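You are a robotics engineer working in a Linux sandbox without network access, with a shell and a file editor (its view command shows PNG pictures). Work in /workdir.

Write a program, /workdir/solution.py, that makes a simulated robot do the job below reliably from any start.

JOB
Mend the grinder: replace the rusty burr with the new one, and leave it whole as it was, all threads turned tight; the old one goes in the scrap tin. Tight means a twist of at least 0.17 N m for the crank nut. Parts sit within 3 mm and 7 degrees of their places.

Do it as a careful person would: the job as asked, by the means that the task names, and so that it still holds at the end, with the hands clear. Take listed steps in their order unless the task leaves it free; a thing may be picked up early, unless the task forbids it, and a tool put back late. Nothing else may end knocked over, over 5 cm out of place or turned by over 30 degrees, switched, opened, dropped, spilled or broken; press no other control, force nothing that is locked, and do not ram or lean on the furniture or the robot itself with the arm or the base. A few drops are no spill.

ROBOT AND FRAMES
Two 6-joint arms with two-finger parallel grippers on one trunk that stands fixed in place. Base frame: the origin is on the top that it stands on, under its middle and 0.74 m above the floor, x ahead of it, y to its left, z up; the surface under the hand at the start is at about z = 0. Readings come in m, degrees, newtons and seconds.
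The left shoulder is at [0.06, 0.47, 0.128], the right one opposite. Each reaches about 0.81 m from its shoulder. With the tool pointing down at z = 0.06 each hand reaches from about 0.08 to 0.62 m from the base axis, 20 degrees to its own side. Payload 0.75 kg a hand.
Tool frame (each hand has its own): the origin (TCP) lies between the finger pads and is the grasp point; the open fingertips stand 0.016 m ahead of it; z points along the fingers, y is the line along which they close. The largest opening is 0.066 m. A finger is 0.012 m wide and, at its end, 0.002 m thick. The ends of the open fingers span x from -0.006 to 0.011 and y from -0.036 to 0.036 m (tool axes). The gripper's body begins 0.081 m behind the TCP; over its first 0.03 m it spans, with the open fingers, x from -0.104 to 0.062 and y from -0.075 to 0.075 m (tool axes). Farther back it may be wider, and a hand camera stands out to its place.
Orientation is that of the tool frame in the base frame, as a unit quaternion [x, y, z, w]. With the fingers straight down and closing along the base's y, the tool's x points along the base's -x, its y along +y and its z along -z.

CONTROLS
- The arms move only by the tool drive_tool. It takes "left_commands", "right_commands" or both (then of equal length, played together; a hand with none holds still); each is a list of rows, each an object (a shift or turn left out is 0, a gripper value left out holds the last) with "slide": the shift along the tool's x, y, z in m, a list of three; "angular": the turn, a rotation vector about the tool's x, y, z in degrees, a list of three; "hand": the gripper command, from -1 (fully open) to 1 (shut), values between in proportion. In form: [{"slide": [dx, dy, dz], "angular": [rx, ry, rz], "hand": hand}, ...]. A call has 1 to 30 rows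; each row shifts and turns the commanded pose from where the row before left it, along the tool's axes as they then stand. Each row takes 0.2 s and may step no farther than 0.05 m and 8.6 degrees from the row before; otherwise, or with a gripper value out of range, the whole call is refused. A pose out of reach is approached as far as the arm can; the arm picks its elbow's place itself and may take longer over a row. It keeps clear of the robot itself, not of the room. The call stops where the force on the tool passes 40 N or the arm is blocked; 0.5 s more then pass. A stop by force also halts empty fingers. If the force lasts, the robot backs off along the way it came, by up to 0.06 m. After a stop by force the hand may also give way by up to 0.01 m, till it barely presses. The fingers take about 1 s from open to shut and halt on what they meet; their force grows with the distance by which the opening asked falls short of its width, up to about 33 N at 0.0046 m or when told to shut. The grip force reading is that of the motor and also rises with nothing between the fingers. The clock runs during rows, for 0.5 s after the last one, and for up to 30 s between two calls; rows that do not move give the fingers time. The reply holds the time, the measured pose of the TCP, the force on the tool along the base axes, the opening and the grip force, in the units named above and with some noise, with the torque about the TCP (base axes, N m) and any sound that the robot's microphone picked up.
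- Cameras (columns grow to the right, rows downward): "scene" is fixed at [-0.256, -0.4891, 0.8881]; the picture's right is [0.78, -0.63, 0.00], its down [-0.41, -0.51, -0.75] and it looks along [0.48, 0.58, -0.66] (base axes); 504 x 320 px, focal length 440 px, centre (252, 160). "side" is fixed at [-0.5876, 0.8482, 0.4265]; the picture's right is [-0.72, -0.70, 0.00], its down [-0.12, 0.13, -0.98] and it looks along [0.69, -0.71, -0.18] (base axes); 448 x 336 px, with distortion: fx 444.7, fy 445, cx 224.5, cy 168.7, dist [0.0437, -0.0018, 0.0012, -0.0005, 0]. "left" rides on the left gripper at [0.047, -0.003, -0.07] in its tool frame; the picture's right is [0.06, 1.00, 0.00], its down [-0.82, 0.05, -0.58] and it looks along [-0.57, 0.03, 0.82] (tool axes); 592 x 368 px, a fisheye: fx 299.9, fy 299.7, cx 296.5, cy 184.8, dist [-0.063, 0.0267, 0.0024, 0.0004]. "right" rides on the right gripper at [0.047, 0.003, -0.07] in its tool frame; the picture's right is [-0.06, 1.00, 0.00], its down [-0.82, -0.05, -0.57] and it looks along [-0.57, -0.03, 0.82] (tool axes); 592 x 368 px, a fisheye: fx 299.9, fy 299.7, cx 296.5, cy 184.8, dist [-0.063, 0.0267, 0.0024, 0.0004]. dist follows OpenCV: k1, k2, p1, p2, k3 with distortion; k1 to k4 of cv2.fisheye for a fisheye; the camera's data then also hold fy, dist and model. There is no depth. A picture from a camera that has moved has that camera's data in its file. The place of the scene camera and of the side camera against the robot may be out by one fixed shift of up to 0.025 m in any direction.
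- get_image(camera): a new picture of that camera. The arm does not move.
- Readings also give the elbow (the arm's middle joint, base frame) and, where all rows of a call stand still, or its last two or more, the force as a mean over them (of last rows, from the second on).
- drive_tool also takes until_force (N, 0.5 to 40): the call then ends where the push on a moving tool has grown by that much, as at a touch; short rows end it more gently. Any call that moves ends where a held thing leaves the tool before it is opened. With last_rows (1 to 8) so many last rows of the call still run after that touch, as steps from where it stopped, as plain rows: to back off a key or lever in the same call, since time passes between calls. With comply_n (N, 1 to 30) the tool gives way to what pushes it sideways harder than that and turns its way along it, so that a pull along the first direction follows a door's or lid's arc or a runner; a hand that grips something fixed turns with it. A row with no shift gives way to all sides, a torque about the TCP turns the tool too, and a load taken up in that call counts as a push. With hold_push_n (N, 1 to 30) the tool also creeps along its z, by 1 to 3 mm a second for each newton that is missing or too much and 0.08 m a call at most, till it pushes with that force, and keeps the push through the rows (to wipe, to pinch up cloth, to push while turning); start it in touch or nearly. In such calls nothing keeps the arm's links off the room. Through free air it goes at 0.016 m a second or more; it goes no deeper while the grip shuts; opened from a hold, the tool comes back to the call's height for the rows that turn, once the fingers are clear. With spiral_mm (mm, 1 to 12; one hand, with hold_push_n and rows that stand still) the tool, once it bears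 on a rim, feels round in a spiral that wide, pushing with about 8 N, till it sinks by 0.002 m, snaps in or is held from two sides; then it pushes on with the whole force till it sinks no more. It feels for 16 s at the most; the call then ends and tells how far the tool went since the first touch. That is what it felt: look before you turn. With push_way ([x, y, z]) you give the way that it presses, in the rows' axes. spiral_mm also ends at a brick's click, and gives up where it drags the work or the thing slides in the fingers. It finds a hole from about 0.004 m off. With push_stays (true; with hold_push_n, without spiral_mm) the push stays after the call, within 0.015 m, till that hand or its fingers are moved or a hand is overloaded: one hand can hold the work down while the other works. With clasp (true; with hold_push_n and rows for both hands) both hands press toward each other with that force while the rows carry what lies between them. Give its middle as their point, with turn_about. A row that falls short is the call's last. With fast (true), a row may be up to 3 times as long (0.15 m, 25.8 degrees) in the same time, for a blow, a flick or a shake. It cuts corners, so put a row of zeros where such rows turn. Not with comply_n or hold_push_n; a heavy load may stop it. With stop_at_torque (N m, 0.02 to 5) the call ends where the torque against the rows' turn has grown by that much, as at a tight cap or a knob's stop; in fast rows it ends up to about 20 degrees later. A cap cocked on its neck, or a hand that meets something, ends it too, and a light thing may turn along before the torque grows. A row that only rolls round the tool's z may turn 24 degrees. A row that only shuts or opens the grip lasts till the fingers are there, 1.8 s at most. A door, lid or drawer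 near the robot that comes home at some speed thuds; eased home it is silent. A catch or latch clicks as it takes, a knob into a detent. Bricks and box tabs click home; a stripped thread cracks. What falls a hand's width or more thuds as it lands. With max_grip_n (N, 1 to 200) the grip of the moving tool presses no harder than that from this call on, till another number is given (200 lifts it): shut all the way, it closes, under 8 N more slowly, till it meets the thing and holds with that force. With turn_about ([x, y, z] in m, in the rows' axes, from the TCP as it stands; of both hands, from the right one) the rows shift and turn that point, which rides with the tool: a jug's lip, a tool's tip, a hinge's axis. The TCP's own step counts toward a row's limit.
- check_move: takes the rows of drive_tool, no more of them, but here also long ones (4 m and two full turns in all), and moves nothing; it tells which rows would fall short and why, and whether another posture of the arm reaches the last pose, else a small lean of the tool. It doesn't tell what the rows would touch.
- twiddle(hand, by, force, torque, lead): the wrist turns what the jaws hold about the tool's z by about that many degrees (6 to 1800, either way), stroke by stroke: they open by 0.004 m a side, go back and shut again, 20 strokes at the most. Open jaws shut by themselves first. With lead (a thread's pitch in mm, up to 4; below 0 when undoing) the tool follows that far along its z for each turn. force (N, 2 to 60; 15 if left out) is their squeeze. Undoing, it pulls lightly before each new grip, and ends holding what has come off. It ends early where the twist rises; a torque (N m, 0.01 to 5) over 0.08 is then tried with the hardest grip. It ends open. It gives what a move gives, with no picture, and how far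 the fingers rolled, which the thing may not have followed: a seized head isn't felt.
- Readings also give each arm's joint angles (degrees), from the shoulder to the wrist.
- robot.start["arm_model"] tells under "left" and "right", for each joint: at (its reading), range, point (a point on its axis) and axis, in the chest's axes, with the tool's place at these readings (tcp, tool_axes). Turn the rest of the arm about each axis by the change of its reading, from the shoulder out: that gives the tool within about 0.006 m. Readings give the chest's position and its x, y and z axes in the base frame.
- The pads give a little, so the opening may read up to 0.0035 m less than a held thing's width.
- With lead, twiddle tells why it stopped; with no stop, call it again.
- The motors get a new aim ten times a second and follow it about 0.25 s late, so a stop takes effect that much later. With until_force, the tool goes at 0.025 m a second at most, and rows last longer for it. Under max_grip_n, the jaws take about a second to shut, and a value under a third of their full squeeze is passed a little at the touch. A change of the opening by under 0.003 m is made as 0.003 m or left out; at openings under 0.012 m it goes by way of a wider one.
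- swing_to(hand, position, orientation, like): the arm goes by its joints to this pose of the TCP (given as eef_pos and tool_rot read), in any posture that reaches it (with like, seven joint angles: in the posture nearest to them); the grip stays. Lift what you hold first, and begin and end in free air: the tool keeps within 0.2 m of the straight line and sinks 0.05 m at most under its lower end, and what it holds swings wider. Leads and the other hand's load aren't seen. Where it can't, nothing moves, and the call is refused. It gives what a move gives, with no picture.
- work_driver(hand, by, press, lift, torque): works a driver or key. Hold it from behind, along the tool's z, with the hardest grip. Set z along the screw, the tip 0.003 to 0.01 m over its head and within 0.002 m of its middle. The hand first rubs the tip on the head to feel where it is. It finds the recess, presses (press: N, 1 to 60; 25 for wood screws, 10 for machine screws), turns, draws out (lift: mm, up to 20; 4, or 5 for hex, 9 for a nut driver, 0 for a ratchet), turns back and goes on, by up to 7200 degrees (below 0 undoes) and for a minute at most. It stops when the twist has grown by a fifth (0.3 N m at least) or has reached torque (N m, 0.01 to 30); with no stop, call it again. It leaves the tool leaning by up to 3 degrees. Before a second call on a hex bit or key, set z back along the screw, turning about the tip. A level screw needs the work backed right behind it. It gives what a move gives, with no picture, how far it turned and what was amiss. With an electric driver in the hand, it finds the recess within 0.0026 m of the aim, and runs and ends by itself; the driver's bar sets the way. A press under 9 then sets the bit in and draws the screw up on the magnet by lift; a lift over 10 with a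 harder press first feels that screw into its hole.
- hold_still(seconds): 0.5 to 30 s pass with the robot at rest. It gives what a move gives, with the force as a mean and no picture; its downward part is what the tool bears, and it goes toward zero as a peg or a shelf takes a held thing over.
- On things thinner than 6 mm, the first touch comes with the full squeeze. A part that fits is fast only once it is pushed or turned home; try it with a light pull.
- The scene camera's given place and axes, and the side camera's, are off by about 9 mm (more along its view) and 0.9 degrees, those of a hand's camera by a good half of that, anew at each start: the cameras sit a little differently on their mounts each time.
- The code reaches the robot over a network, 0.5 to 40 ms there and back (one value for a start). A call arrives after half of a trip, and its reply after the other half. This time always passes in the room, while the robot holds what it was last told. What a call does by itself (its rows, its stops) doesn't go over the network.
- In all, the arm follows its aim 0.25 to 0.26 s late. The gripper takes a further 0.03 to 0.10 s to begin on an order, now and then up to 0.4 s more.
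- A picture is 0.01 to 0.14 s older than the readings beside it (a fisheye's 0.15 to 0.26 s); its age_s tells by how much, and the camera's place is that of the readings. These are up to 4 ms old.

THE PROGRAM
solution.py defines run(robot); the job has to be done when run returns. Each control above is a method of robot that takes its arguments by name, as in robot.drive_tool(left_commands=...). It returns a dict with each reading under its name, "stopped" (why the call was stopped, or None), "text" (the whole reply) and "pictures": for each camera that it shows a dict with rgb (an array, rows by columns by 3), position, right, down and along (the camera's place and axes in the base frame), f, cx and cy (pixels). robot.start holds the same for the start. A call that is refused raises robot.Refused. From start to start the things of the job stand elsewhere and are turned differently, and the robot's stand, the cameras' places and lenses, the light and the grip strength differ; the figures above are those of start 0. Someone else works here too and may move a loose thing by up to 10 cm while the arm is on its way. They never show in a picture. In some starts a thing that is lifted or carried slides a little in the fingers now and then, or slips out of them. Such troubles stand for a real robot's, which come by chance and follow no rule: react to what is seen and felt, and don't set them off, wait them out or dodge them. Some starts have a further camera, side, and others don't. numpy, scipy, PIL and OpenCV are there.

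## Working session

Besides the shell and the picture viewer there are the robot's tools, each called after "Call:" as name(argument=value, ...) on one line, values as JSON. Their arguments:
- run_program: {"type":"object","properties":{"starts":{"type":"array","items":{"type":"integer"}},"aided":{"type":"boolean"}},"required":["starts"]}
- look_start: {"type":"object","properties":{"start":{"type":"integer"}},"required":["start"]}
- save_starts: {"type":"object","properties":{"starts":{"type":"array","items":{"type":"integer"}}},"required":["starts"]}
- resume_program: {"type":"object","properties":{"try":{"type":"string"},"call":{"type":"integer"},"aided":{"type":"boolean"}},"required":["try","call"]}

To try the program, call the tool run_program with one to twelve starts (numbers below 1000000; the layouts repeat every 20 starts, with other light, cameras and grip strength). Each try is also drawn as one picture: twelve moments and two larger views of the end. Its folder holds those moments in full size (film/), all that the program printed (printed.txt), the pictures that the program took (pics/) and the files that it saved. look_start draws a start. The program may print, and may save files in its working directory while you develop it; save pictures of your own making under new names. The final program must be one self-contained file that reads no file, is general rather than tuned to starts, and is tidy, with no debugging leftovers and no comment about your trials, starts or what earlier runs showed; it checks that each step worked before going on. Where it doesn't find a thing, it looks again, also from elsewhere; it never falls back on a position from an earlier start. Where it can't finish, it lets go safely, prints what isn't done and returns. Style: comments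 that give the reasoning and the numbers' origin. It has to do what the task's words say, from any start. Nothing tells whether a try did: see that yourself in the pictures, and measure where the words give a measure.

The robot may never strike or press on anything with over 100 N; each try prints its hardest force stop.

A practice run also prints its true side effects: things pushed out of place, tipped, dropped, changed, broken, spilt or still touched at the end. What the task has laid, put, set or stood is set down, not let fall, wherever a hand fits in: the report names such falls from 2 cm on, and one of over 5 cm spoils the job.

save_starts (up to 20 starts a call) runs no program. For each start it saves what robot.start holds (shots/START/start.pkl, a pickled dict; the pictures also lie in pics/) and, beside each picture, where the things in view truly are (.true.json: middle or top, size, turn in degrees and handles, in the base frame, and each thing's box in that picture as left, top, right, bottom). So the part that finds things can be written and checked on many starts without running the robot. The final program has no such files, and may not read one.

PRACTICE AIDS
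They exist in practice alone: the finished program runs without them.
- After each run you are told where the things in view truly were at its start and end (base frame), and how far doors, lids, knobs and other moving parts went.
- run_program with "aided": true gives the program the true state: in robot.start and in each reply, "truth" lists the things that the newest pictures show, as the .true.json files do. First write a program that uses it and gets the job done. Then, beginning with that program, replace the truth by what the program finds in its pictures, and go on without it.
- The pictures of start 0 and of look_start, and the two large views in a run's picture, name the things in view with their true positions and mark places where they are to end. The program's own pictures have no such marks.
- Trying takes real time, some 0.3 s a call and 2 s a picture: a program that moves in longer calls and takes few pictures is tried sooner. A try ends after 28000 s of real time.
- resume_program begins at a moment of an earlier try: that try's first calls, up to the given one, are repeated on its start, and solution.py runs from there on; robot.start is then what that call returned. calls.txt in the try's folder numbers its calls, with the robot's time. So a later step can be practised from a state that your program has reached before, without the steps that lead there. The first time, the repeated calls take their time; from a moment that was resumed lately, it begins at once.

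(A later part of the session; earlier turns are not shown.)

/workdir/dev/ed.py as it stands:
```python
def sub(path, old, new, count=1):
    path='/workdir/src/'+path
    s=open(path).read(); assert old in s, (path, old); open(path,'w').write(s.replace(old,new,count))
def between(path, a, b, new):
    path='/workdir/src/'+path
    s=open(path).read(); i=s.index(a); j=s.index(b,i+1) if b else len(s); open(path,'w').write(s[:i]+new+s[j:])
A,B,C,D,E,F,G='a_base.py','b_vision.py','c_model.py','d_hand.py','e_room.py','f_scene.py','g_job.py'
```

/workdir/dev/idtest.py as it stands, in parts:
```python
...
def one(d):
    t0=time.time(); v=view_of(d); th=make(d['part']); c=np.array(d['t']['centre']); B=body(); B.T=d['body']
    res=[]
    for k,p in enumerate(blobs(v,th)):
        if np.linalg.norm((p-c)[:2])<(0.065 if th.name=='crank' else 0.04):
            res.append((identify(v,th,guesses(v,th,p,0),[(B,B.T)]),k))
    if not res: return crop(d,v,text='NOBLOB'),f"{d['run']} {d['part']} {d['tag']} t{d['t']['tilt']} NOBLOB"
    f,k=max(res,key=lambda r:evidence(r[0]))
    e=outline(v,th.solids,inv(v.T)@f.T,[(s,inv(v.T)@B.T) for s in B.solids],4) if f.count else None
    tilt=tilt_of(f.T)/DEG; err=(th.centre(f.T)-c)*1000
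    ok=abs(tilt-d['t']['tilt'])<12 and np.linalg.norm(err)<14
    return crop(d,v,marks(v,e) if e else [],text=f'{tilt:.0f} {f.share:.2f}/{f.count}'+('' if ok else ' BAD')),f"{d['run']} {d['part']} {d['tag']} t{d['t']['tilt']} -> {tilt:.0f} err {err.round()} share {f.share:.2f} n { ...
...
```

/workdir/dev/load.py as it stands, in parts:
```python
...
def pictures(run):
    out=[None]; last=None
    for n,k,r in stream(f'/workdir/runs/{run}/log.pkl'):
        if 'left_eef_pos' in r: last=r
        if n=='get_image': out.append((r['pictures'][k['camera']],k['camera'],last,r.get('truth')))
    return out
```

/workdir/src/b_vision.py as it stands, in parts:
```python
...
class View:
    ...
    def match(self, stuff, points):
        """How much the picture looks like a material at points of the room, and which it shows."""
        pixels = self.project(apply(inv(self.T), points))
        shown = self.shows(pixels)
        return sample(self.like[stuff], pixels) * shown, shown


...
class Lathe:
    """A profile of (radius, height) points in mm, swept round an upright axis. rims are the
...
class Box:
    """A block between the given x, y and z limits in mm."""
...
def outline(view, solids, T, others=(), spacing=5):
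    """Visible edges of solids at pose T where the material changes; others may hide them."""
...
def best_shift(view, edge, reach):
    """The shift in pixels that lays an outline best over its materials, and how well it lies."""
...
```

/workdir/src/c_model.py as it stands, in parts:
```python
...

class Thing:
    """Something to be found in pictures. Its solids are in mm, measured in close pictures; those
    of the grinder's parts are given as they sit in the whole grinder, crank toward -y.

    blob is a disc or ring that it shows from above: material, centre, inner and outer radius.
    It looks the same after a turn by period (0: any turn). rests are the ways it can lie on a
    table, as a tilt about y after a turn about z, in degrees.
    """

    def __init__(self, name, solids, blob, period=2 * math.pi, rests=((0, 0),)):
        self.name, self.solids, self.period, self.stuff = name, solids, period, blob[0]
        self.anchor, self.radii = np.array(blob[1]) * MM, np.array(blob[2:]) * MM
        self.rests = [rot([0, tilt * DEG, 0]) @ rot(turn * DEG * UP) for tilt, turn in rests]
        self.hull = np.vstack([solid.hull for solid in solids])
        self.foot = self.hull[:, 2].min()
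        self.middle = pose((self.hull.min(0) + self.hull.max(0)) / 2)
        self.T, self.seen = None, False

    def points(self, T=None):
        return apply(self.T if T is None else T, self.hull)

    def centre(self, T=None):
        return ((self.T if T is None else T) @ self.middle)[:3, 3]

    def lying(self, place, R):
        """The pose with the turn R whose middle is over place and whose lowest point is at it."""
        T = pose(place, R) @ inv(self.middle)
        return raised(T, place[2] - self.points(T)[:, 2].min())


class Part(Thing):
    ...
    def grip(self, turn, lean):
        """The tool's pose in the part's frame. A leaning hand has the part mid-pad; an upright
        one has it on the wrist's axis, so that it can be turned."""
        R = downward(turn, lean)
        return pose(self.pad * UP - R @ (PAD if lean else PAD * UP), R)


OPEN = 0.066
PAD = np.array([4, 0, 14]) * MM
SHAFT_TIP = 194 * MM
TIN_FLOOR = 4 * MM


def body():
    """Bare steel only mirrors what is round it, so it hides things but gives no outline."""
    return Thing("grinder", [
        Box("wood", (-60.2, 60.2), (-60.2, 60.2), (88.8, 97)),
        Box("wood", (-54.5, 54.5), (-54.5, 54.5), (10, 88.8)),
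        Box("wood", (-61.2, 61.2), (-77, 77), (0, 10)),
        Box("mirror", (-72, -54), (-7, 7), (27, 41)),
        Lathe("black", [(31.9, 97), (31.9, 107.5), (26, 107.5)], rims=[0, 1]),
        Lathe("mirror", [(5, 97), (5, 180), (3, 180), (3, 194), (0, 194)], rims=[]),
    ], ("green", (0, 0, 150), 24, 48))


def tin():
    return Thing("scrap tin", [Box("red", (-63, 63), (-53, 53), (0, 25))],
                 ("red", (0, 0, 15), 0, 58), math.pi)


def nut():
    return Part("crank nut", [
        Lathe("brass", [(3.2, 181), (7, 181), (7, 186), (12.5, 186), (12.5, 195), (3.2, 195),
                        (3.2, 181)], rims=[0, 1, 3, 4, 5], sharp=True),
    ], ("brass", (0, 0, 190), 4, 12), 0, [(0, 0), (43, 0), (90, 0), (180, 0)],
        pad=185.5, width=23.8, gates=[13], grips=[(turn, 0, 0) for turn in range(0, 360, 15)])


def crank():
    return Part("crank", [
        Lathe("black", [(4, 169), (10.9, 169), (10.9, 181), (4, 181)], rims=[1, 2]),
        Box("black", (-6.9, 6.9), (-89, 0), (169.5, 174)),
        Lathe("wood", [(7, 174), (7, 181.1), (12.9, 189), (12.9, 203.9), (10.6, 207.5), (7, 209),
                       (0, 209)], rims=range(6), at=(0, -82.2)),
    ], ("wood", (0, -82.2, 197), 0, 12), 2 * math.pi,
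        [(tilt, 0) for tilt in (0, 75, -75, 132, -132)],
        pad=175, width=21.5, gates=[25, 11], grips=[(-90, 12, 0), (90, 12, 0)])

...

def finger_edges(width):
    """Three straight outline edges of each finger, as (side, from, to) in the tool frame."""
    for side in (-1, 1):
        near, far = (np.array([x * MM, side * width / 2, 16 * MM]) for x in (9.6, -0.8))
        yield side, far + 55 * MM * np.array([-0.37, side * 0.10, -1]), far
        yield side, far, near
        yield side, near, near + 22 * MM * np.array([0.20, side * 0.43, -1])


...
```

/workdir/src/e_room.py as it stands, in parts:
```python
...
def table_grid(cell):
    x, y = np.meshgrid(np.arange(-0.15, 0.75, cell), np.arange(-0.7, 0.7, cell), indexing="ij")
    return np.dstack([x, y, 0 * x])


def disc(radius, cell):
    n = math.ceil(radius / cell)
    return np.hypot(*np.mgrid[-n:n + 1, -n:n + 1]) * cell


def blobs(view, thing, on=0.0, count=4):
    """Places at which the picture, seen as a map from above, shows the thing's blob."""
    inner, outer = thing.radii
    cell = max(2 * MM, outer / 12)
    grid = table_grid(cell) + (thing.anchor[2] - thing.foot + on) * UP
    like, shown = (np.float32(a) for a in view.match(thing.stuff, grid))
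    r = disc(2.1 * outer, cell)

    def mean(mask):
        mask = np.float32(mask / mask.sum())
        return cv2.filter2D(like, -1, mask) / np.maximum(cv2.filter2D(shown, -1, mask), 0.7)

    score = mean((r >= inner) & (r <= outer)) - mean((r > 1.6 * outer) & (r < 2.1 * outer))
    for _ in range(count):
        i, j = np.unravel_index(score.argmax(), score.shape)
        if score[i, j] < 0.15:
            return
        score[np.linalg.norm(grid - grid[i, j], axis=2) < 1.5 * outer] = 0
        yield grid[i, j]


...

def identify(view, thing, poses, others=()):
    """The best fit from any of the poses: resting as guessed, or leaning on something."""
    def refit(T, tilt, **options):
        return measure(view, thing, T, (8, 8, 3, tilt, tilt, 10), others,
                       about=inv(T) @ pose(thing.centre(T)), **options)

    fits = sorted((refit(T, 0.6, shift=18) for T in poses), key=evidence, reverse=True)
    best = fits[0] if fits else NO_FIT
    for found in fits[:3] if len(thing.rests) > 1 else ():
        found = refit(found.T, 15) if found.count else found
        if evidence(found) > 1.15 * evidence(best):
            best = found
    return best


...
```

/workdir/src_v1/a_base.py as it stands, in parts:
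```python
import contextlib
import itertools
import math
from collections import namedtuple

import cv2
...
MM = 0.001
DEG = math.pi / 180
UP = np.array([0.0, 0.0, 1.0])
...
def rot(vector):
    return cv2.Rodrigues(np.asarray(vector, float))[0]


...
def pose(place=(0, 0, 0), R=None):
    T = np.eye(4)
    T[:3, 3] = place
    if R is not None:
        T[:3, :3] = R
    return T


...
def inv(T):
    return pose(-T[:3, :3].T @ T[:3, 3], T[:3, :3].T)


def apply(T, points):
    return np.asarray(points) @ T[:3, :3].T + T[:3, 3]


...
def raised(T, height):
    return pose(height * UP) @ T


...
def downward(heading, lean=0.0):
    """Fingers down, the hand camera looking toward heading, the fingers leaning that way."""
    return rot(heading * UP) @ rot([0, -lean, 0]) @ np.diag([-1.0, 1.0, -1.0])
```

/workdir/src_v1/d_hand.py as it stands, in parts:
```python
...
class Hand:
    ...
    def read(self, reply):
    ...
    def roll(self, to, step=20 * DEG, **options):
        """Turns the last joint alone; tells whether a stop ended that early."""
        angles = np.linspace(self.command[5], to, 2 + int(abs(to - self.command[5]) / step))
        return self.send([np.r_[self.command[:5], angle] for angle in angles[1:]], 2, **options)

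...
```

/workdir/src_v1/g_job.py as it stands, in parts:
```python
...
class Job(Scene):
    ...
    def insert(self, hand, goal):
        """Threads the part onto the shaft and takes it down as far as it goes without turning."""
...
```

```bash
cd /workdir; cat dev/debug.py 2>/dev/null || (grep -l "def say" -r . --include=*.py | head); cat show.py; cat dev/exp_drop.py
```

```text
# ---- development helpers, prepended to the development build only
import pickle, os, sys, time, json
import numpy as np
np.set_printoptions(suppress=True, precision=2, linewidth=220)
RESUME = None
class Rec:
    def __init__(s, robot):
        s.robot=robot; s.start=robot.start; s.Refused=robot.Refused; s.n=0; s.f=open('out.txt','w'); s.last=robot.start
        s.truth={}; s.log=open('log.pkl','wb'); s.pics=0; s.fits=open('fits.pkl','wb'); s.t0=time.time()
        s.keep('start',{},robot.start)
    def keep(s,n,k,r):
        for t in r.get('truth') or []:
            if 'centre' in t or 'top' in t: s.truth[t['name']]=dict(t,call=s.n)
        if 't' in r: s.last=r
        pickle.dump((n,k,r),s.log); s.log.flush()
    def __getattr__(s,n):
        def f(**k):
            r=getattr(s.robot,n)(**k); s.n+=1
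            if n=='get_image': s.pics+=1
            s.keep(n,k,r)
            if r.get('stopped'): say('  stopped:',r['stopped'][:110])
            for l in r.get('text','').split('\n'):
                if 'sound' in l.lower() or 'heard' in l.lower(): say('  ',l[:150])
            return r
        return f
REC=None
def recorded(robot):
    global REC
    REC=Rec(robot); return REC
def say(*a):
    if REC is None: print(*a)
    else: print(f'[{REC.n} p{REC.pics} {REC.last.get("t",0):.0f}s]',*a,file=REC.f,flush=True)
def mmdeg(g): return np.r_[g[:3]*1000,g[3:]/DEG]
NAMES={'grinder':'grinder hopper','crank':'grinder crank','hopper':'grinder hopper'}
def versus(thing,hand=None):
    T=thing.T if hand is None else hand.T@hand.held
    m=(T@thing.middle)[:3,3]
    s=f'at {np.round(m*1000,1)} yaw {yaw_of(T)/DEG:.1f} tilt {tilt_of(T)/DEG:.1f}'
    t=REC and REC.truth.get(NAMES.get(thing.name,thing.name))
    if t: s+=f' | truth@{t["call"]} {np.array(t.get("centre",t.get("top")))*1000} yaw {t.get("yaw",0)+90} tilt {t.get("tilt")}'
    return s
def trace(view,thing,solids,hiding,guess,found):
    if REC is None: return
    if not hasattr(view,'n'): view.n=REC.pics
    e=outline(view,solids,found.T,hiding,4) if found.count else outline(view,solids,inv(view.T)@guess,hiding,4)
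    g=np.zeros(0,bool)
    if len(e.pixels):
        off,sure=find_edges(view,e,2); g=(sure>0)&(np.abs(off)<1.2)
    pickle.dump(dict(pic=view.n,call=REC.n,name=thing.name,px=e.pixels,good=g,share=found.share,count=found.count,T=found.T,guess=inv(view.T)@guess,cam=view.T),REC.fits); REC.fits.flush()
def checkpoint(job,k):
    class P(pickle.Pickler):
        def persistent_id(p,o):
            if o is REC: return 'robot'
            if isinstance(o,type) and globals().get(o.__name__) is o: return 'class:'+o.__name__
    P(open(f'ck{k}.pkl','wb')).dump((REC.n,job)); say('checkpoint',k,'call',REC.n)
def resumed(make):
    if not RESUME: return make(),0
    class U(pickle.Unpickler):
        def persistent_load(p,i): return REC if i=='robot' else globals()[i[6:]]
    REC.n,old=U(open(f'/workdir/runs/{RESUME[0]}/ck{RESUME[1]}.pkl','rb')).load()
    for a,b in zip(old.everything,[body(),tin(),nut(),crank(),hopper(),burr("rusty burr", "rust", "rust"), burr("new burr", "steel", "mirror")]):
        T,seen=a.T,a.seen; a.__dict__.update(b.__dict__); a.T,a.seen=T,seen
    return old,RESUME[1]
"""show.py run pics(comma / a-b) [scale] [cols] : pictures with the last fit of each thing drawn"""
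import sys; sys.path.insert(0,'/workdir/dev')
from load import *
run=sys.argv[1]; P=pictures(run); F=list(stream(f'/workdir/runs/{run}/fits.pkl'))
idx=[]
for a in sys.argv[2].split(','):
    a=a.split('-'); idx+=range(int(a[0]),min(len(P)-1,int(a[-1]))+1)
s=float(sys.argv[3]) if len(sys.argv)>3 else 1; cols=int(sys.argv[4]) if len(sys.argv)>4 else 3
ims=[]
for i in idx:
    v=View(P[i][0]); best={}
    for f in F:
        if f['pic']==i and f['share']>=best.get(f['name'],{'share':-1})['share']: best[f['name']]=f
    sets=[]
    if len(sys.argv)<=5:
        for f in best.values(): sets+=[(f['px'][f['good']],(255,255,0)),(f['px'][~f['good']],(255,0,255))]
    ims.append(draw(v,sets,s=s,text=f'{i} {P[i][1][0]} '+' '.join(f"{n} {f['share']:.2f}/{f['count']}" for n,f in best.items())))
grid(ims,cols,'/workdir/v/a.png')


def run(robot):
    robot = recorded(robot)
    job, first = resumed(lambda: Job(robot))
    rng = np.random.default_rng(int(abs(robot.start['left_eef_pos'][0]*1e4+robot.start['right_eef_pos'][1]*1e5)))
    job.survey()
    data = open('data.pkl', 'wb')
    TN = {'crank': 'grinder crank', 'hopper': 'grinder hopper'}
    def shoot(hand, part, tag):
        hand.read(robot.hold_still(seconds=0.5))
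        r = robot.get_image(camera=hand.side)
        pickle.dump(dict(part=part.name, tag=tag, pic=r['pictures'][hand.side], cam=hand.T @ hand.eye, eye=hand.eye, width=hand.width,
                         truth=dict(REC.truth), body=job.body.T, side=hand.side, leaflet=job.room.leaflet), data); data.flush()
    for part in (job.nut, job.crank, job.hopper, job.old, job.new):
        try:
            if part is job.new: job.locate(part)
            hand, grip, goal = job.plan(part, "table")
            try: spare = job.parking(hand, part, grip, "table")
            except Trouble:
                spare = part.standing(0.3, 0.33 * np.sign(hand.shoulder[1]), hand.bearing((0.3, 0.33 * np.sign(hand.shoulder[1]))) - heading_of(grip))
            job.reach_for(hand, part, grip)
            if part is job.nut: job.unscrew(hand)
            else: hand.take(part)
            job.lift(hand)
            T = raised(spare @ inv(hand.held), rng.uniform(0.07, 0.12))
            job.travel(hand, T)
            lean, side = rng.uniform(0, 50) * DEG, rng.uniform(-35, 35) * DEG
            T2 = pose(T[:3, 3], downward(hand.bearing(T[:3, 3]), lean) @ rot([side, 0, 0]))
            hand.line(T2)
            hand.let_go(OPEN)
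            hand.line(raised(T, 0.05))
            hand.look()
            name = TN.get(part.name, part.name)
            for k, (d, turn) in enumerate(((0.3, 0), (0.22, 40), (0.16, -30), (0.12, 0))):
                t = REC.truth[name]; c = np.array(t['centre'])
                part.T = upright(*c, 0) @ inv(part.middle); part.seen = False
                h = job.nearest(c)
                V = job.viewpoint(h, c, d, h.bearing(c) + turn * DEG)
                if V is not None:
                    job.travel(h, V); shoot(h, part, k)
            say('DROP', part.name, REC.truth[name], spare[:2, 3])
        except Trouble as e:
            say('TROUBLE', part.name, e)
            for h in job.hands:
                if h.load: h.let_go(OPEN)
```

```bash
cd /workdir; cp -r src src_v2_mid; cat > /tmp/e1.py <<'EOF'
import sys; sys.path.insert(0,'/workdir/dev')
from ed import *
sub(A,"import contextlib\nimport itertools\nimport math\nfrom collections import namedtuple","import contextlib\nimport functools\nimport itertools\nimport math\nfrom collections import Counter, namedtuple")
between(C,"class Thing:","def finger_edges",'''OPEN = 0.066
# The middle of the pads' last centimetre, in the tool frame.
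PAD = np.array([4, 0, 14]) * MM
SHAFT_TIP = 194 * MM
TIN_FLOOR = 4 * MM
ALL_ROUND = range(-165, 181, 15)

# A disc or ring by which a thing is first noticed: material, centre, inner and outer radius.
Blob = namedtuple("Blob", "stuff centre inner outer")
# The tool's pose in a part's frame, the opening that it reads there, and how awkward that is.
Grip = namedtuple("Grip", "T width cost")


class Thing:
    """Something to be found in pictures. Its sizes are in mm, measured in close pictures; those
    of the grinder's parts are given as they sit in the whole grinder, crank toward -y.

    It looks the same after a turn by period (0: any turn). rests are the ways it can lie on a
    table, as a tilt about y after a turn about z, in degrees.
    """

    def __init__(self, name, solids, blobs, period=2 * math.pi, rests=((0, 0),)):
        self.name, self.solids, self.period = name, solids, period
        self.blobs = [Blob(stuff, np.array(centre) * MM, inner * MM, outer * MM)
                      for stuff, centre, inner, outer in blobs]
        self.rests = [rot([0, tilt * DEG, 0]) @ rot(turn * DEG * UP) for tilt, turn in rests]
        self.hull = np.vstack([solid.hull for solid in solids])
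        self.foot = self.hull[:, 2].min()
        self.middle = pose((self.hull.min(0) + self.hull.max(0)) / 2)
        self.T, self.seen = None, False

    def points(self, T=None):
        return apply(self.T if T is None else T, self.hull)

    def centre(self, T=None):
        return ((self.T if T is None else T) @ self.middle)[:3, 3]

    def lying(self, place, R):
        """The pose with the turn R whose middle is over place and whose lowest point is at it."""
        T = pose(place, R) @ inv(self.middle)
        return raised(T, place[2] - self.points(T)[:, 2].min())


class Part(Thing):
    """A thing that is carried. On the way to its seat it has to enter something at each of the
    heights in gates. With its grips it can be seated; rescues take it up however it has fallen.
    On its side it rests just as well after a turn about its axis by roll."""

    def __init__(self, name, solids, blobs, period, rests, roll, gates, grips, rescues):
        super().__init__(name, solids, blobs, period, rests)
        self.gates, self.grips, self.rescues = [gate * MM for gate in gates], grips, rescues
        self.pad = apply(grips[0].T, PAD)[2]
        self.clear = max(self.gates[0], SHAFT_TIP - self.foot)
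        self.layings = np.array([rest @ rot(turn * DEG * UP) for rest in self.rests
                                 for turn in range(0, 360, roll)])

    def fits(self, grip, ups):
        """Whether the open hand clears a table on which the part lies, for each of the
        directions ups in its frame. The hand may lean 4 degrees more than is read."""
        shape = hand_points(opening(grip.width))
        hand = apply(grip.T, shape) @ ups.T - 4 * DEG * (PAD[2] - shape[:, 2:])
        return hand.min(0) > (self.hull @ ups.T).min(0)

    def laying(self, grip):
        """Of the ways to lay the part down with a grip, the most upright one and its price."""
        ups = self.layings[:, 2]
        cost = 2 * np.arccos(ups[:, 2].clip(-1, 1)) + slant(-ups @ grip.T[:3, 2])
        cost[~self.fits(grip, ups)] = math.inf
        return self.layings[cost.argmin()], cost.min()


def slant(cosine):
    """The price of a hand that leans from straight down: 1 at 45 degrees."""
    return (np.arccos(np.clip(cosine, -1, 1)) / (45 * DEG)) ** 2


def grips_on(pad, width, turns, leans, at=(0, 0), point=PAD, cost=0.0):
    """Grips across an upright cylinder, with the given point of the tool at the height pad."""
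    return [Grip(pose(np.array([*at, pad]) * MM, downward(turn * DEG, lean * DEG)) @ pose(-point),
                 width * MM, cost) for turn in turns for lean in leans]


def opening(width):
    return min(OPEN, width + 0.024)


def body():
    """Bare steel only mirrors what is round it, so it hides things but gives no outline."""
    return Thing("grinder", [
        Box("wood", (-60.2, 60.2), (-60.2, 60.2), (88.8, 97)),
        Box("wood", (-54.5, 54.5), (-54.5, 54.5), (10, 88.8)),
        Box("wood", (-61.2, 61.2), (-77, 77), (0, 10)),
        Box("mirror", (-72, -54), (-7, 7), (27, 41)),
        Lathe("black", [(31.9, 97), (31.9, 107.5), (26, 107.5)], rims=[0, 1]),
        Lathe("mirror", [(5, 97), (5, 180), (3, 180), (3, 194), (0, 194)], rims=[]),
    ], [("green", (0, 0, 150), 24, 48)])


def tin():
    walls = ([Box("red", x, (-53, 53), (0, 25)) for x in ((-63, -62), (62, 63))]
             + [Box("red", (-63, 63), y, (0, 25)) for y in ((-53, -52), (52, 53))])
    return Thing("scrap tin", [Box("red", (-62, 62), (-52, 52), (0, 4))] + walls,
                 [("red", (0, 0, 15), 0, 58)], math.pi)


def nut():
    """It is held on the wrist's axis, so that the last joint alone can turn it."""
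    part = Part("crank nut", [
        Lathe("brass", [(3.2, 181), (7, 181), (7, 186), (12.5, 186), (12.5, 195), (3.2, 195),
                        (3.2, 181)], rims=[0, 1, 3, 4, 5], sharp=True),
    ], [("brass", (0, 0, 190), 4, 12)], 0, [(0, 0), (43, 0), (90, 0), (180, 0)], roll=15,
        gates=[13], grips=grips_on(185.5, 23.8, ALL_ROUND, [0], point=PAD * UP),
        rescues=grips_on(188.5, 23.8, ALL_ROUND, ALL_ROUND))
    return part


def crank():
    """It tumbles about its long arm, so a rescue takes the knob along that, clear of the arm."""
    return Part("crank", [
        Lathe("black", [(4, 169), (10.9, 169), (10.9, 181), (4, 181)], rims=[1, 2]),
        Box("black", (-6.9, 6.9), (-89, 0), (169.5, 174)),
        Lathe("wood", [(7, 174), (7, 181.1), (12.9, 189), (12.9, 203.9), (10.6, 207.5), (7, 209),
                       (0, 209)], rims=range(6), at=(0, -82.2)),
    ], [("wood", (0, -82.2, 197), 0, 12), ("black", (0, 0, 175), 4, 11)], 2 * math.pi,
        [(tilt, 0) for tilt in (0, 75, -75, 132, -132)], roll=360,
        gates=[25, 11], grips=grips_on(175, 21.5, (-90, 90), [12]),
        rescues=grips_on(196, 25.5, ALL_ROUND, range(-120, 121, 15), at=(0, -82.2)))


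def hopper():
    """Its enamel is so glossy that the cone's outside may take any colour. A rescue takes the
    hub from above or, as it barely fits between the fingers, at some cost the collar from below."""
    return Part("hopper", [
        Lathe("green", [(50.3, 151), (50.3, 152), (47.7, 152), (25.5, 118), (25.5, 107),
                        (29.1, 107), (29.1, 119.5)], rims=[0, 1, 4, 5], sharp=True),
        Lathe("any", [(29.1, 119.5), (50.3, 151)], rims=[1]),
        Lathe("green", [(5, 138), (10.9, 138), (10.9, 169), (5, 169)], rims=[1, 2], sharp=True),
        Box("green", (-4, 4), (-44, 44), (142, 147), sharp=True),
    ], [("green", (0, 0, 145), 20, 46)], math.pi, [(0, 0), (64, 0), (157, 0), (180, 0)], roll=15,
        gates=[56, 42, 12], grips=grips_on(153, 21.5, (-90, 90), [12]),
        rescues=grips_on(160, 21.5, ALL_ROUND, range(-45, 46, 15))
        + grips_on(113, 57.5, ALL_ROUND, [*range(-180, -104, 10), *range(110, 180, 10)], cost=1))


def burr(name, face, wall):
    """A ring with two ears, held above them for its seat and between them for a rescue from
    below. The new one's faces look grey, while its walls mirror the table."""
    ears = [Box(face, (-8.4, 8.4), y, (97, 106), sharp=True) for y in ((24, 32.1), (-32.1, -24))]
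    return Part(name, [
        Lathe(face, [(24.9, 118.3), (24.9, 119), (20.6, 119)], rims=[1, 2], sharp=True),
        Lathe(face, [(16.6, 97), (24.9, 97), (24.9, 97.7)], rims=[1], sharp=True),
        Lathe(wall, [(24.9, 97.7), (24.9, 118.3)], rims=[]),
        Lathe(wall, [(20.6, 119), (16.6, 97)], rims=[]),
    ] + ears, [(face, (0, 0, 108), 17, 25)], math.pi,
        [(0, 0), (90, -30), (90, 0), (90, 30), (180, 0)], roll=180, gates=[11],
        grips=[grip for turn in range(-60, 61, 15) for grip in
               grips_on(114.3, 49.5, (turn - 90, turn + 90), (12, 24), cost=(turn / 60) ** 2)],
        rescues=grips_on(114.3, 49.5, ALL_ROUND, range(-45, 46, 15))
        + grips_on(108, 49.5, (-120, -90, -60, 60, 90, 120), ALL_ROUND))


@functools.lru_cache
def hand_points(width):
    """Points on the underside of the fingers, their rail, the camera and the motor's box."""
    half = width / MM / 2
    blocks = [((0, 10), (half, half + 3), 16), ((-8, 14), (half, half + 10), -6),
              ((-18, 18), (half, half + 20), -28), ((-27, 20), (half, half + 32), -52),
              ((-28, 28), (0, 80), -72), ((40, 66), (0, 22), -58), ((-104, -50), (0, 45), -94),
              ((-50, 62), (0, 45), -100)]
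    points = np.vstack([Box("black", x, y, (z, z)).hull for x, y, z in blocks])
    return np.unique(np.vstack([points, points * (1, -1, 1)]), axis=0)


''')
sub(C,'''    part = Part("crank nut", [''','''    return Part("crank nut", [''')
sub(C,'''ALL_ROUND, ALL_ROUND))
    return part
''','''ALL_ROUND, ALL_ROUND))
''')
between(E,"def blobs(","def identify",'''def places_of(view, blob, height, count=4):
    """Places at which the picture, seen as a map at some height, shows a blob."""
    cell = max(2 * MM, blob.outer / 12)
    grid = table_grid(cell) + height * UP
    like, shown = (np.float32(a) for a in view.match(blob.stuff, grid))
    r = disc(2.1 * blob.outer, cell)

    def mean(inner, outer):
        mask = (r >= inner) & (r <= outer)
        mask = np.float32(mask / mask.sum())
        return cv2.filter2D(like, -1, mask) / np.maximum(cv2.filter2D(shown, -1, mask), 0.7)

    score = mean(blob.inner, blob.outer) - mean(1.6 * blob.outer, 2.1 * blob.outer)
    for _ in range(count):
        i, j = np.unravel_index(score.argmax(), score.shape)
        if score[i, j] < 0.15:
            return
        score[np.linalg.norm(grid - grid[i, j], axis=2) < 1.5 * blob.outer] = 0
        yield grid[i, j]


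def guesses(view, thing, blob, place, level):
    """For each way a thing can rest on a level, the turns that lay its outline best round its
    blob, seen toward place. From one turn tried to the next it moves by about 7 pixels."""
    eye = view.T[:3, 3]
    pixel = np.linalg.norm(place - eye) / view.focal[0]
    extent = np.linalg.norm(thing.hull - blob.centre, axis=1).max()
    step = np.clip(7 * pixel / extent, 4 * DEG, 20 * DEG)
    for rest in thing.rests:
        height = apply(thing.lying(level * UP, rest), blob.centre)[2]
        at = eye + (place - eye) * (height - eye[2]) / (place[2] - eye[2])
        period = thing.period if abs(rest[2, 2]) > 0.99 else 2 * math.pi
        poses = [pose(at, rot(yaw * UP) @ rest) @ pose(-blob.centre)
                 for yaw in np.linspace(0, period, 1 + int(period / step), endpoint=False)]
        scores = np.array([best_shift(view, outline(view, thing.solids, inv(view.T) @ T),
                                      (4 * MM + 0.1 * extent) / pixel)[1] for T in poses])
        peaks = scores * (scores >= np.maximum(np.roll(scores, 1), np.roll(scores, -1)))
        yield from (poses[i] for i in np.argsort(-peaks)[:3] if peaks[i] > 0)


''')
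s=open('/workdir/dev/idtest.py').read()
s=s.replace('''    for k,p in enumerate(blobs(v,th)):
        if np.linalg.norm((p-c)[:2])<(0.065 if th.name=='crank' else 0.04):
            res.append((identify(v,th,guesses(v,th,p,0),[(B,B.T)]),k))''','''    for b in th.blobs:
      for k,p in enumerate(places_of(v,b,b.centre[2]-th.foot)):
        if np.linalg.norm((p-c)[:2])<(0.075 if th.name=='crank' else 0.04):
            res.append((identify(v,th,guesses(v,th,b,p,0),[(B,B.T)]),k))''')
open('/workdir/dev/idtest.py','w').write(s)
EOF
python3 /tmp/e1.py; time OMP_NUM_THREADS=1 python3 dev/idtest.py 2
```

```text
023_start10 crank 2 t75 -> 72 err [-6.  2. -1.] share 0.74 n 121 blob 0 11.7s 
023_start11 crank 2 t75 -> 75 err [-6.  7. -3.] share 0.72 n 137 blob 0 6.1s 
023_start14 crank 2 t75 -> 75 err [-3.  1. -2.] share 0.90 n 160 blob 0 7.2s 
023_start15 crank 2 t75 -> 78 err [ 1.  4. -2.] share 0.92 n 205 blob 0 2.3s 
023_start17 crank 2 t75 -> 75 err [-0. -1. -1.] share 0.74 n 125 blob 0 2.3s 
023_start2 crank 2 t0 -> 0 err [-4. -1. -1.] share 0.94 n 135 blob 0 9.2s 
023_start4 crank 2 t75 -> 75 err [-0.  2. -2.] share 0.77 n 145 blob 0 5.9s 
023_start5 crank 2 t147 -> 147 err [-4.  2. -1.] share 0.87 n 135 blob 2 6.2s 
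023_start7 crank 2 t75 -> 76 err [ 4. -1. -2.] share 0.88 n 171 blob 0 2.4s 
023_start9 crank 2 t75 -> 75 err [1. 0. 2.] share 0.89 n 167 blob 2 4.2s 
023_start10 crank nut 2 t90 -> 90 err [-6.  2. -0.] share 0.90 n 44 blob 0 0.4s 
023_start11 crank nut 2 t42 -> 43 err [-13.   6.  -2.] share 0.74 n 59 blob 0 0.4s BAD
023_start13 crank nut 2 t167 -> 180 err [ 5.  1. -5.] share 0.77 n 79 blob 0 0.4s BAD
023_start14 crank nut 2 t180 -> 180 err [ 0.  0. -1.] share 0.96 n 81 blob 0 0.4s 
023_start15 crank nut 2 t0 -> 0 err [ 1.  5. -4.] share 0.87 n 59 blob 0 0.4s 
023_start17 crank nut 2 t180 -> 180 err [-1.  0.  0.] share 0.87 n 75 blob 0 0.4s 
023_start2 crank nut 2 t90 -> 90 err [-5. -1. -2.] share 0.81 n 50 blob 0 0.4s 
023_start4 crank nut 2 t94 -> 95 err [-1. 10.  5.] share 0.76 n 71 blob 0 0.6s 
023_start5 crank nut 2 t180 -> 180 err [-4.  2. -1.] share 0.88 n 92 blob 0 0.4s 
023_start7 crank nut 2 t122 -> 43 err [ 5.  2. -5.] share 0.82 n 37 blob 0 0.4s BAD
023_start9 crank nut 2 t90 -> 90 err [ 3.  2. -2.] share 0.92 n 80 blob 0 0.4s 
023_start10 hopper 2 t157 -> 156 err [-7. -0. -1.] share 0.71 n 392 blob 0 1.6s 
023_start11 hopper 2 t156 -> 156 err [-9.  5. -2.] share 0.66 n 288 blob 0 1.7s 
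023_start14 hopper 2 t0 -> 1 err [-2.  0. -2.] share 0.91 n 337 blob 0 1.3s 
023_start15 hopper 2 t0 -> 0 err [-3. -0. -3.] share 0.85 n 349 blob 0 1.6s 
023_start17 hopper 2 t180 -> 180 err [-1.  4. -2.] share 0.84 n 472 blob 0 1.6s 
023_start2 hopper 2 t178 -> 180 err [-5. -0. -0.] share 0.75 n 408 blob 0 1.6s 
023_start4 hopper 2 t0 -> 0 err [-2.  2. -0.] share 0.80 n 333 blob 0 1.6s 
023_start5 hopper 2 t157 -> 157 err [-2.  1. -3.] share 0.82 n 398 blob 0 1.6s 
023_start7 hopper 2 t0 -> 0 err [ 3.  0. -2.] share 0.80 n 324 blob 0 1.5s 
023_start9 hopper 2 t180 -> 179 err [ 2.  5. -0.] share 0.93 n 262 blob 0 1.0s 
023_start10 new burr 2 t180 -> 180 err [-7.  1.  3.] share 0.73 n 135 blob 1 1.1s 
023_start11 new burr 2 t180 -> 180 err [-7.  4. -1.] share 0.79 n 137 blob 0 1.2s 
023_start14 new burr 2 t180 -> 179 err [-2.  1. -1.] share 0.75 n 138 blob 0 1.1s 
023_start17 new burr 2 t180 -> 180 err [-2.  1.  0.] share 0.77 n 143 blob 0 1.2s 
023_start5 new burr 2 t180 -> 180 err [-3.  2. -1.] share 0.62 n 104 blob 0 1.2s 
023_start9 new burr 2 t180 -> 180 err [-0.  4. -2.] share 0.78 n 126 blob 0 1.2s 
023_start10 rusty burr 2 t0 -> 0 err [-7.  1. -0.] share 0.92 n 207 blob 0 2.2s 
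023_start11 rusty burr 2 t180 -> 179 err [-8.  5. -0.] share 0.88 n 159 blob 0 1.2s 
023_start14 rusty burr 2 t180 -> 179 err [-3. -0. -1.] share 0.88 n 166 blob 0 1.3s 
023_start4 rusty burr 2 t0 -> 0 err [1. 2. 1.] share 0.86 n 153 blob 0 1.8s 
023_start5 rusty burr 2 t90 -> 90 err [-4. -0. -4.] share 0.82 n 92 blob 0 0.8s 
023_start7 rusty burr 2 t178 -> 179 err [ 6.  1. -3.] share 0.84 n 148 blob 0 1.2s 
023_start9 rusty burr 2 t180 -> 179 err [ 1.  2. -1.] share 0.87 n 162 blob 0 2.1s 
real	0m49.148s
user	1m34.318s
sys	0m0.722s
```

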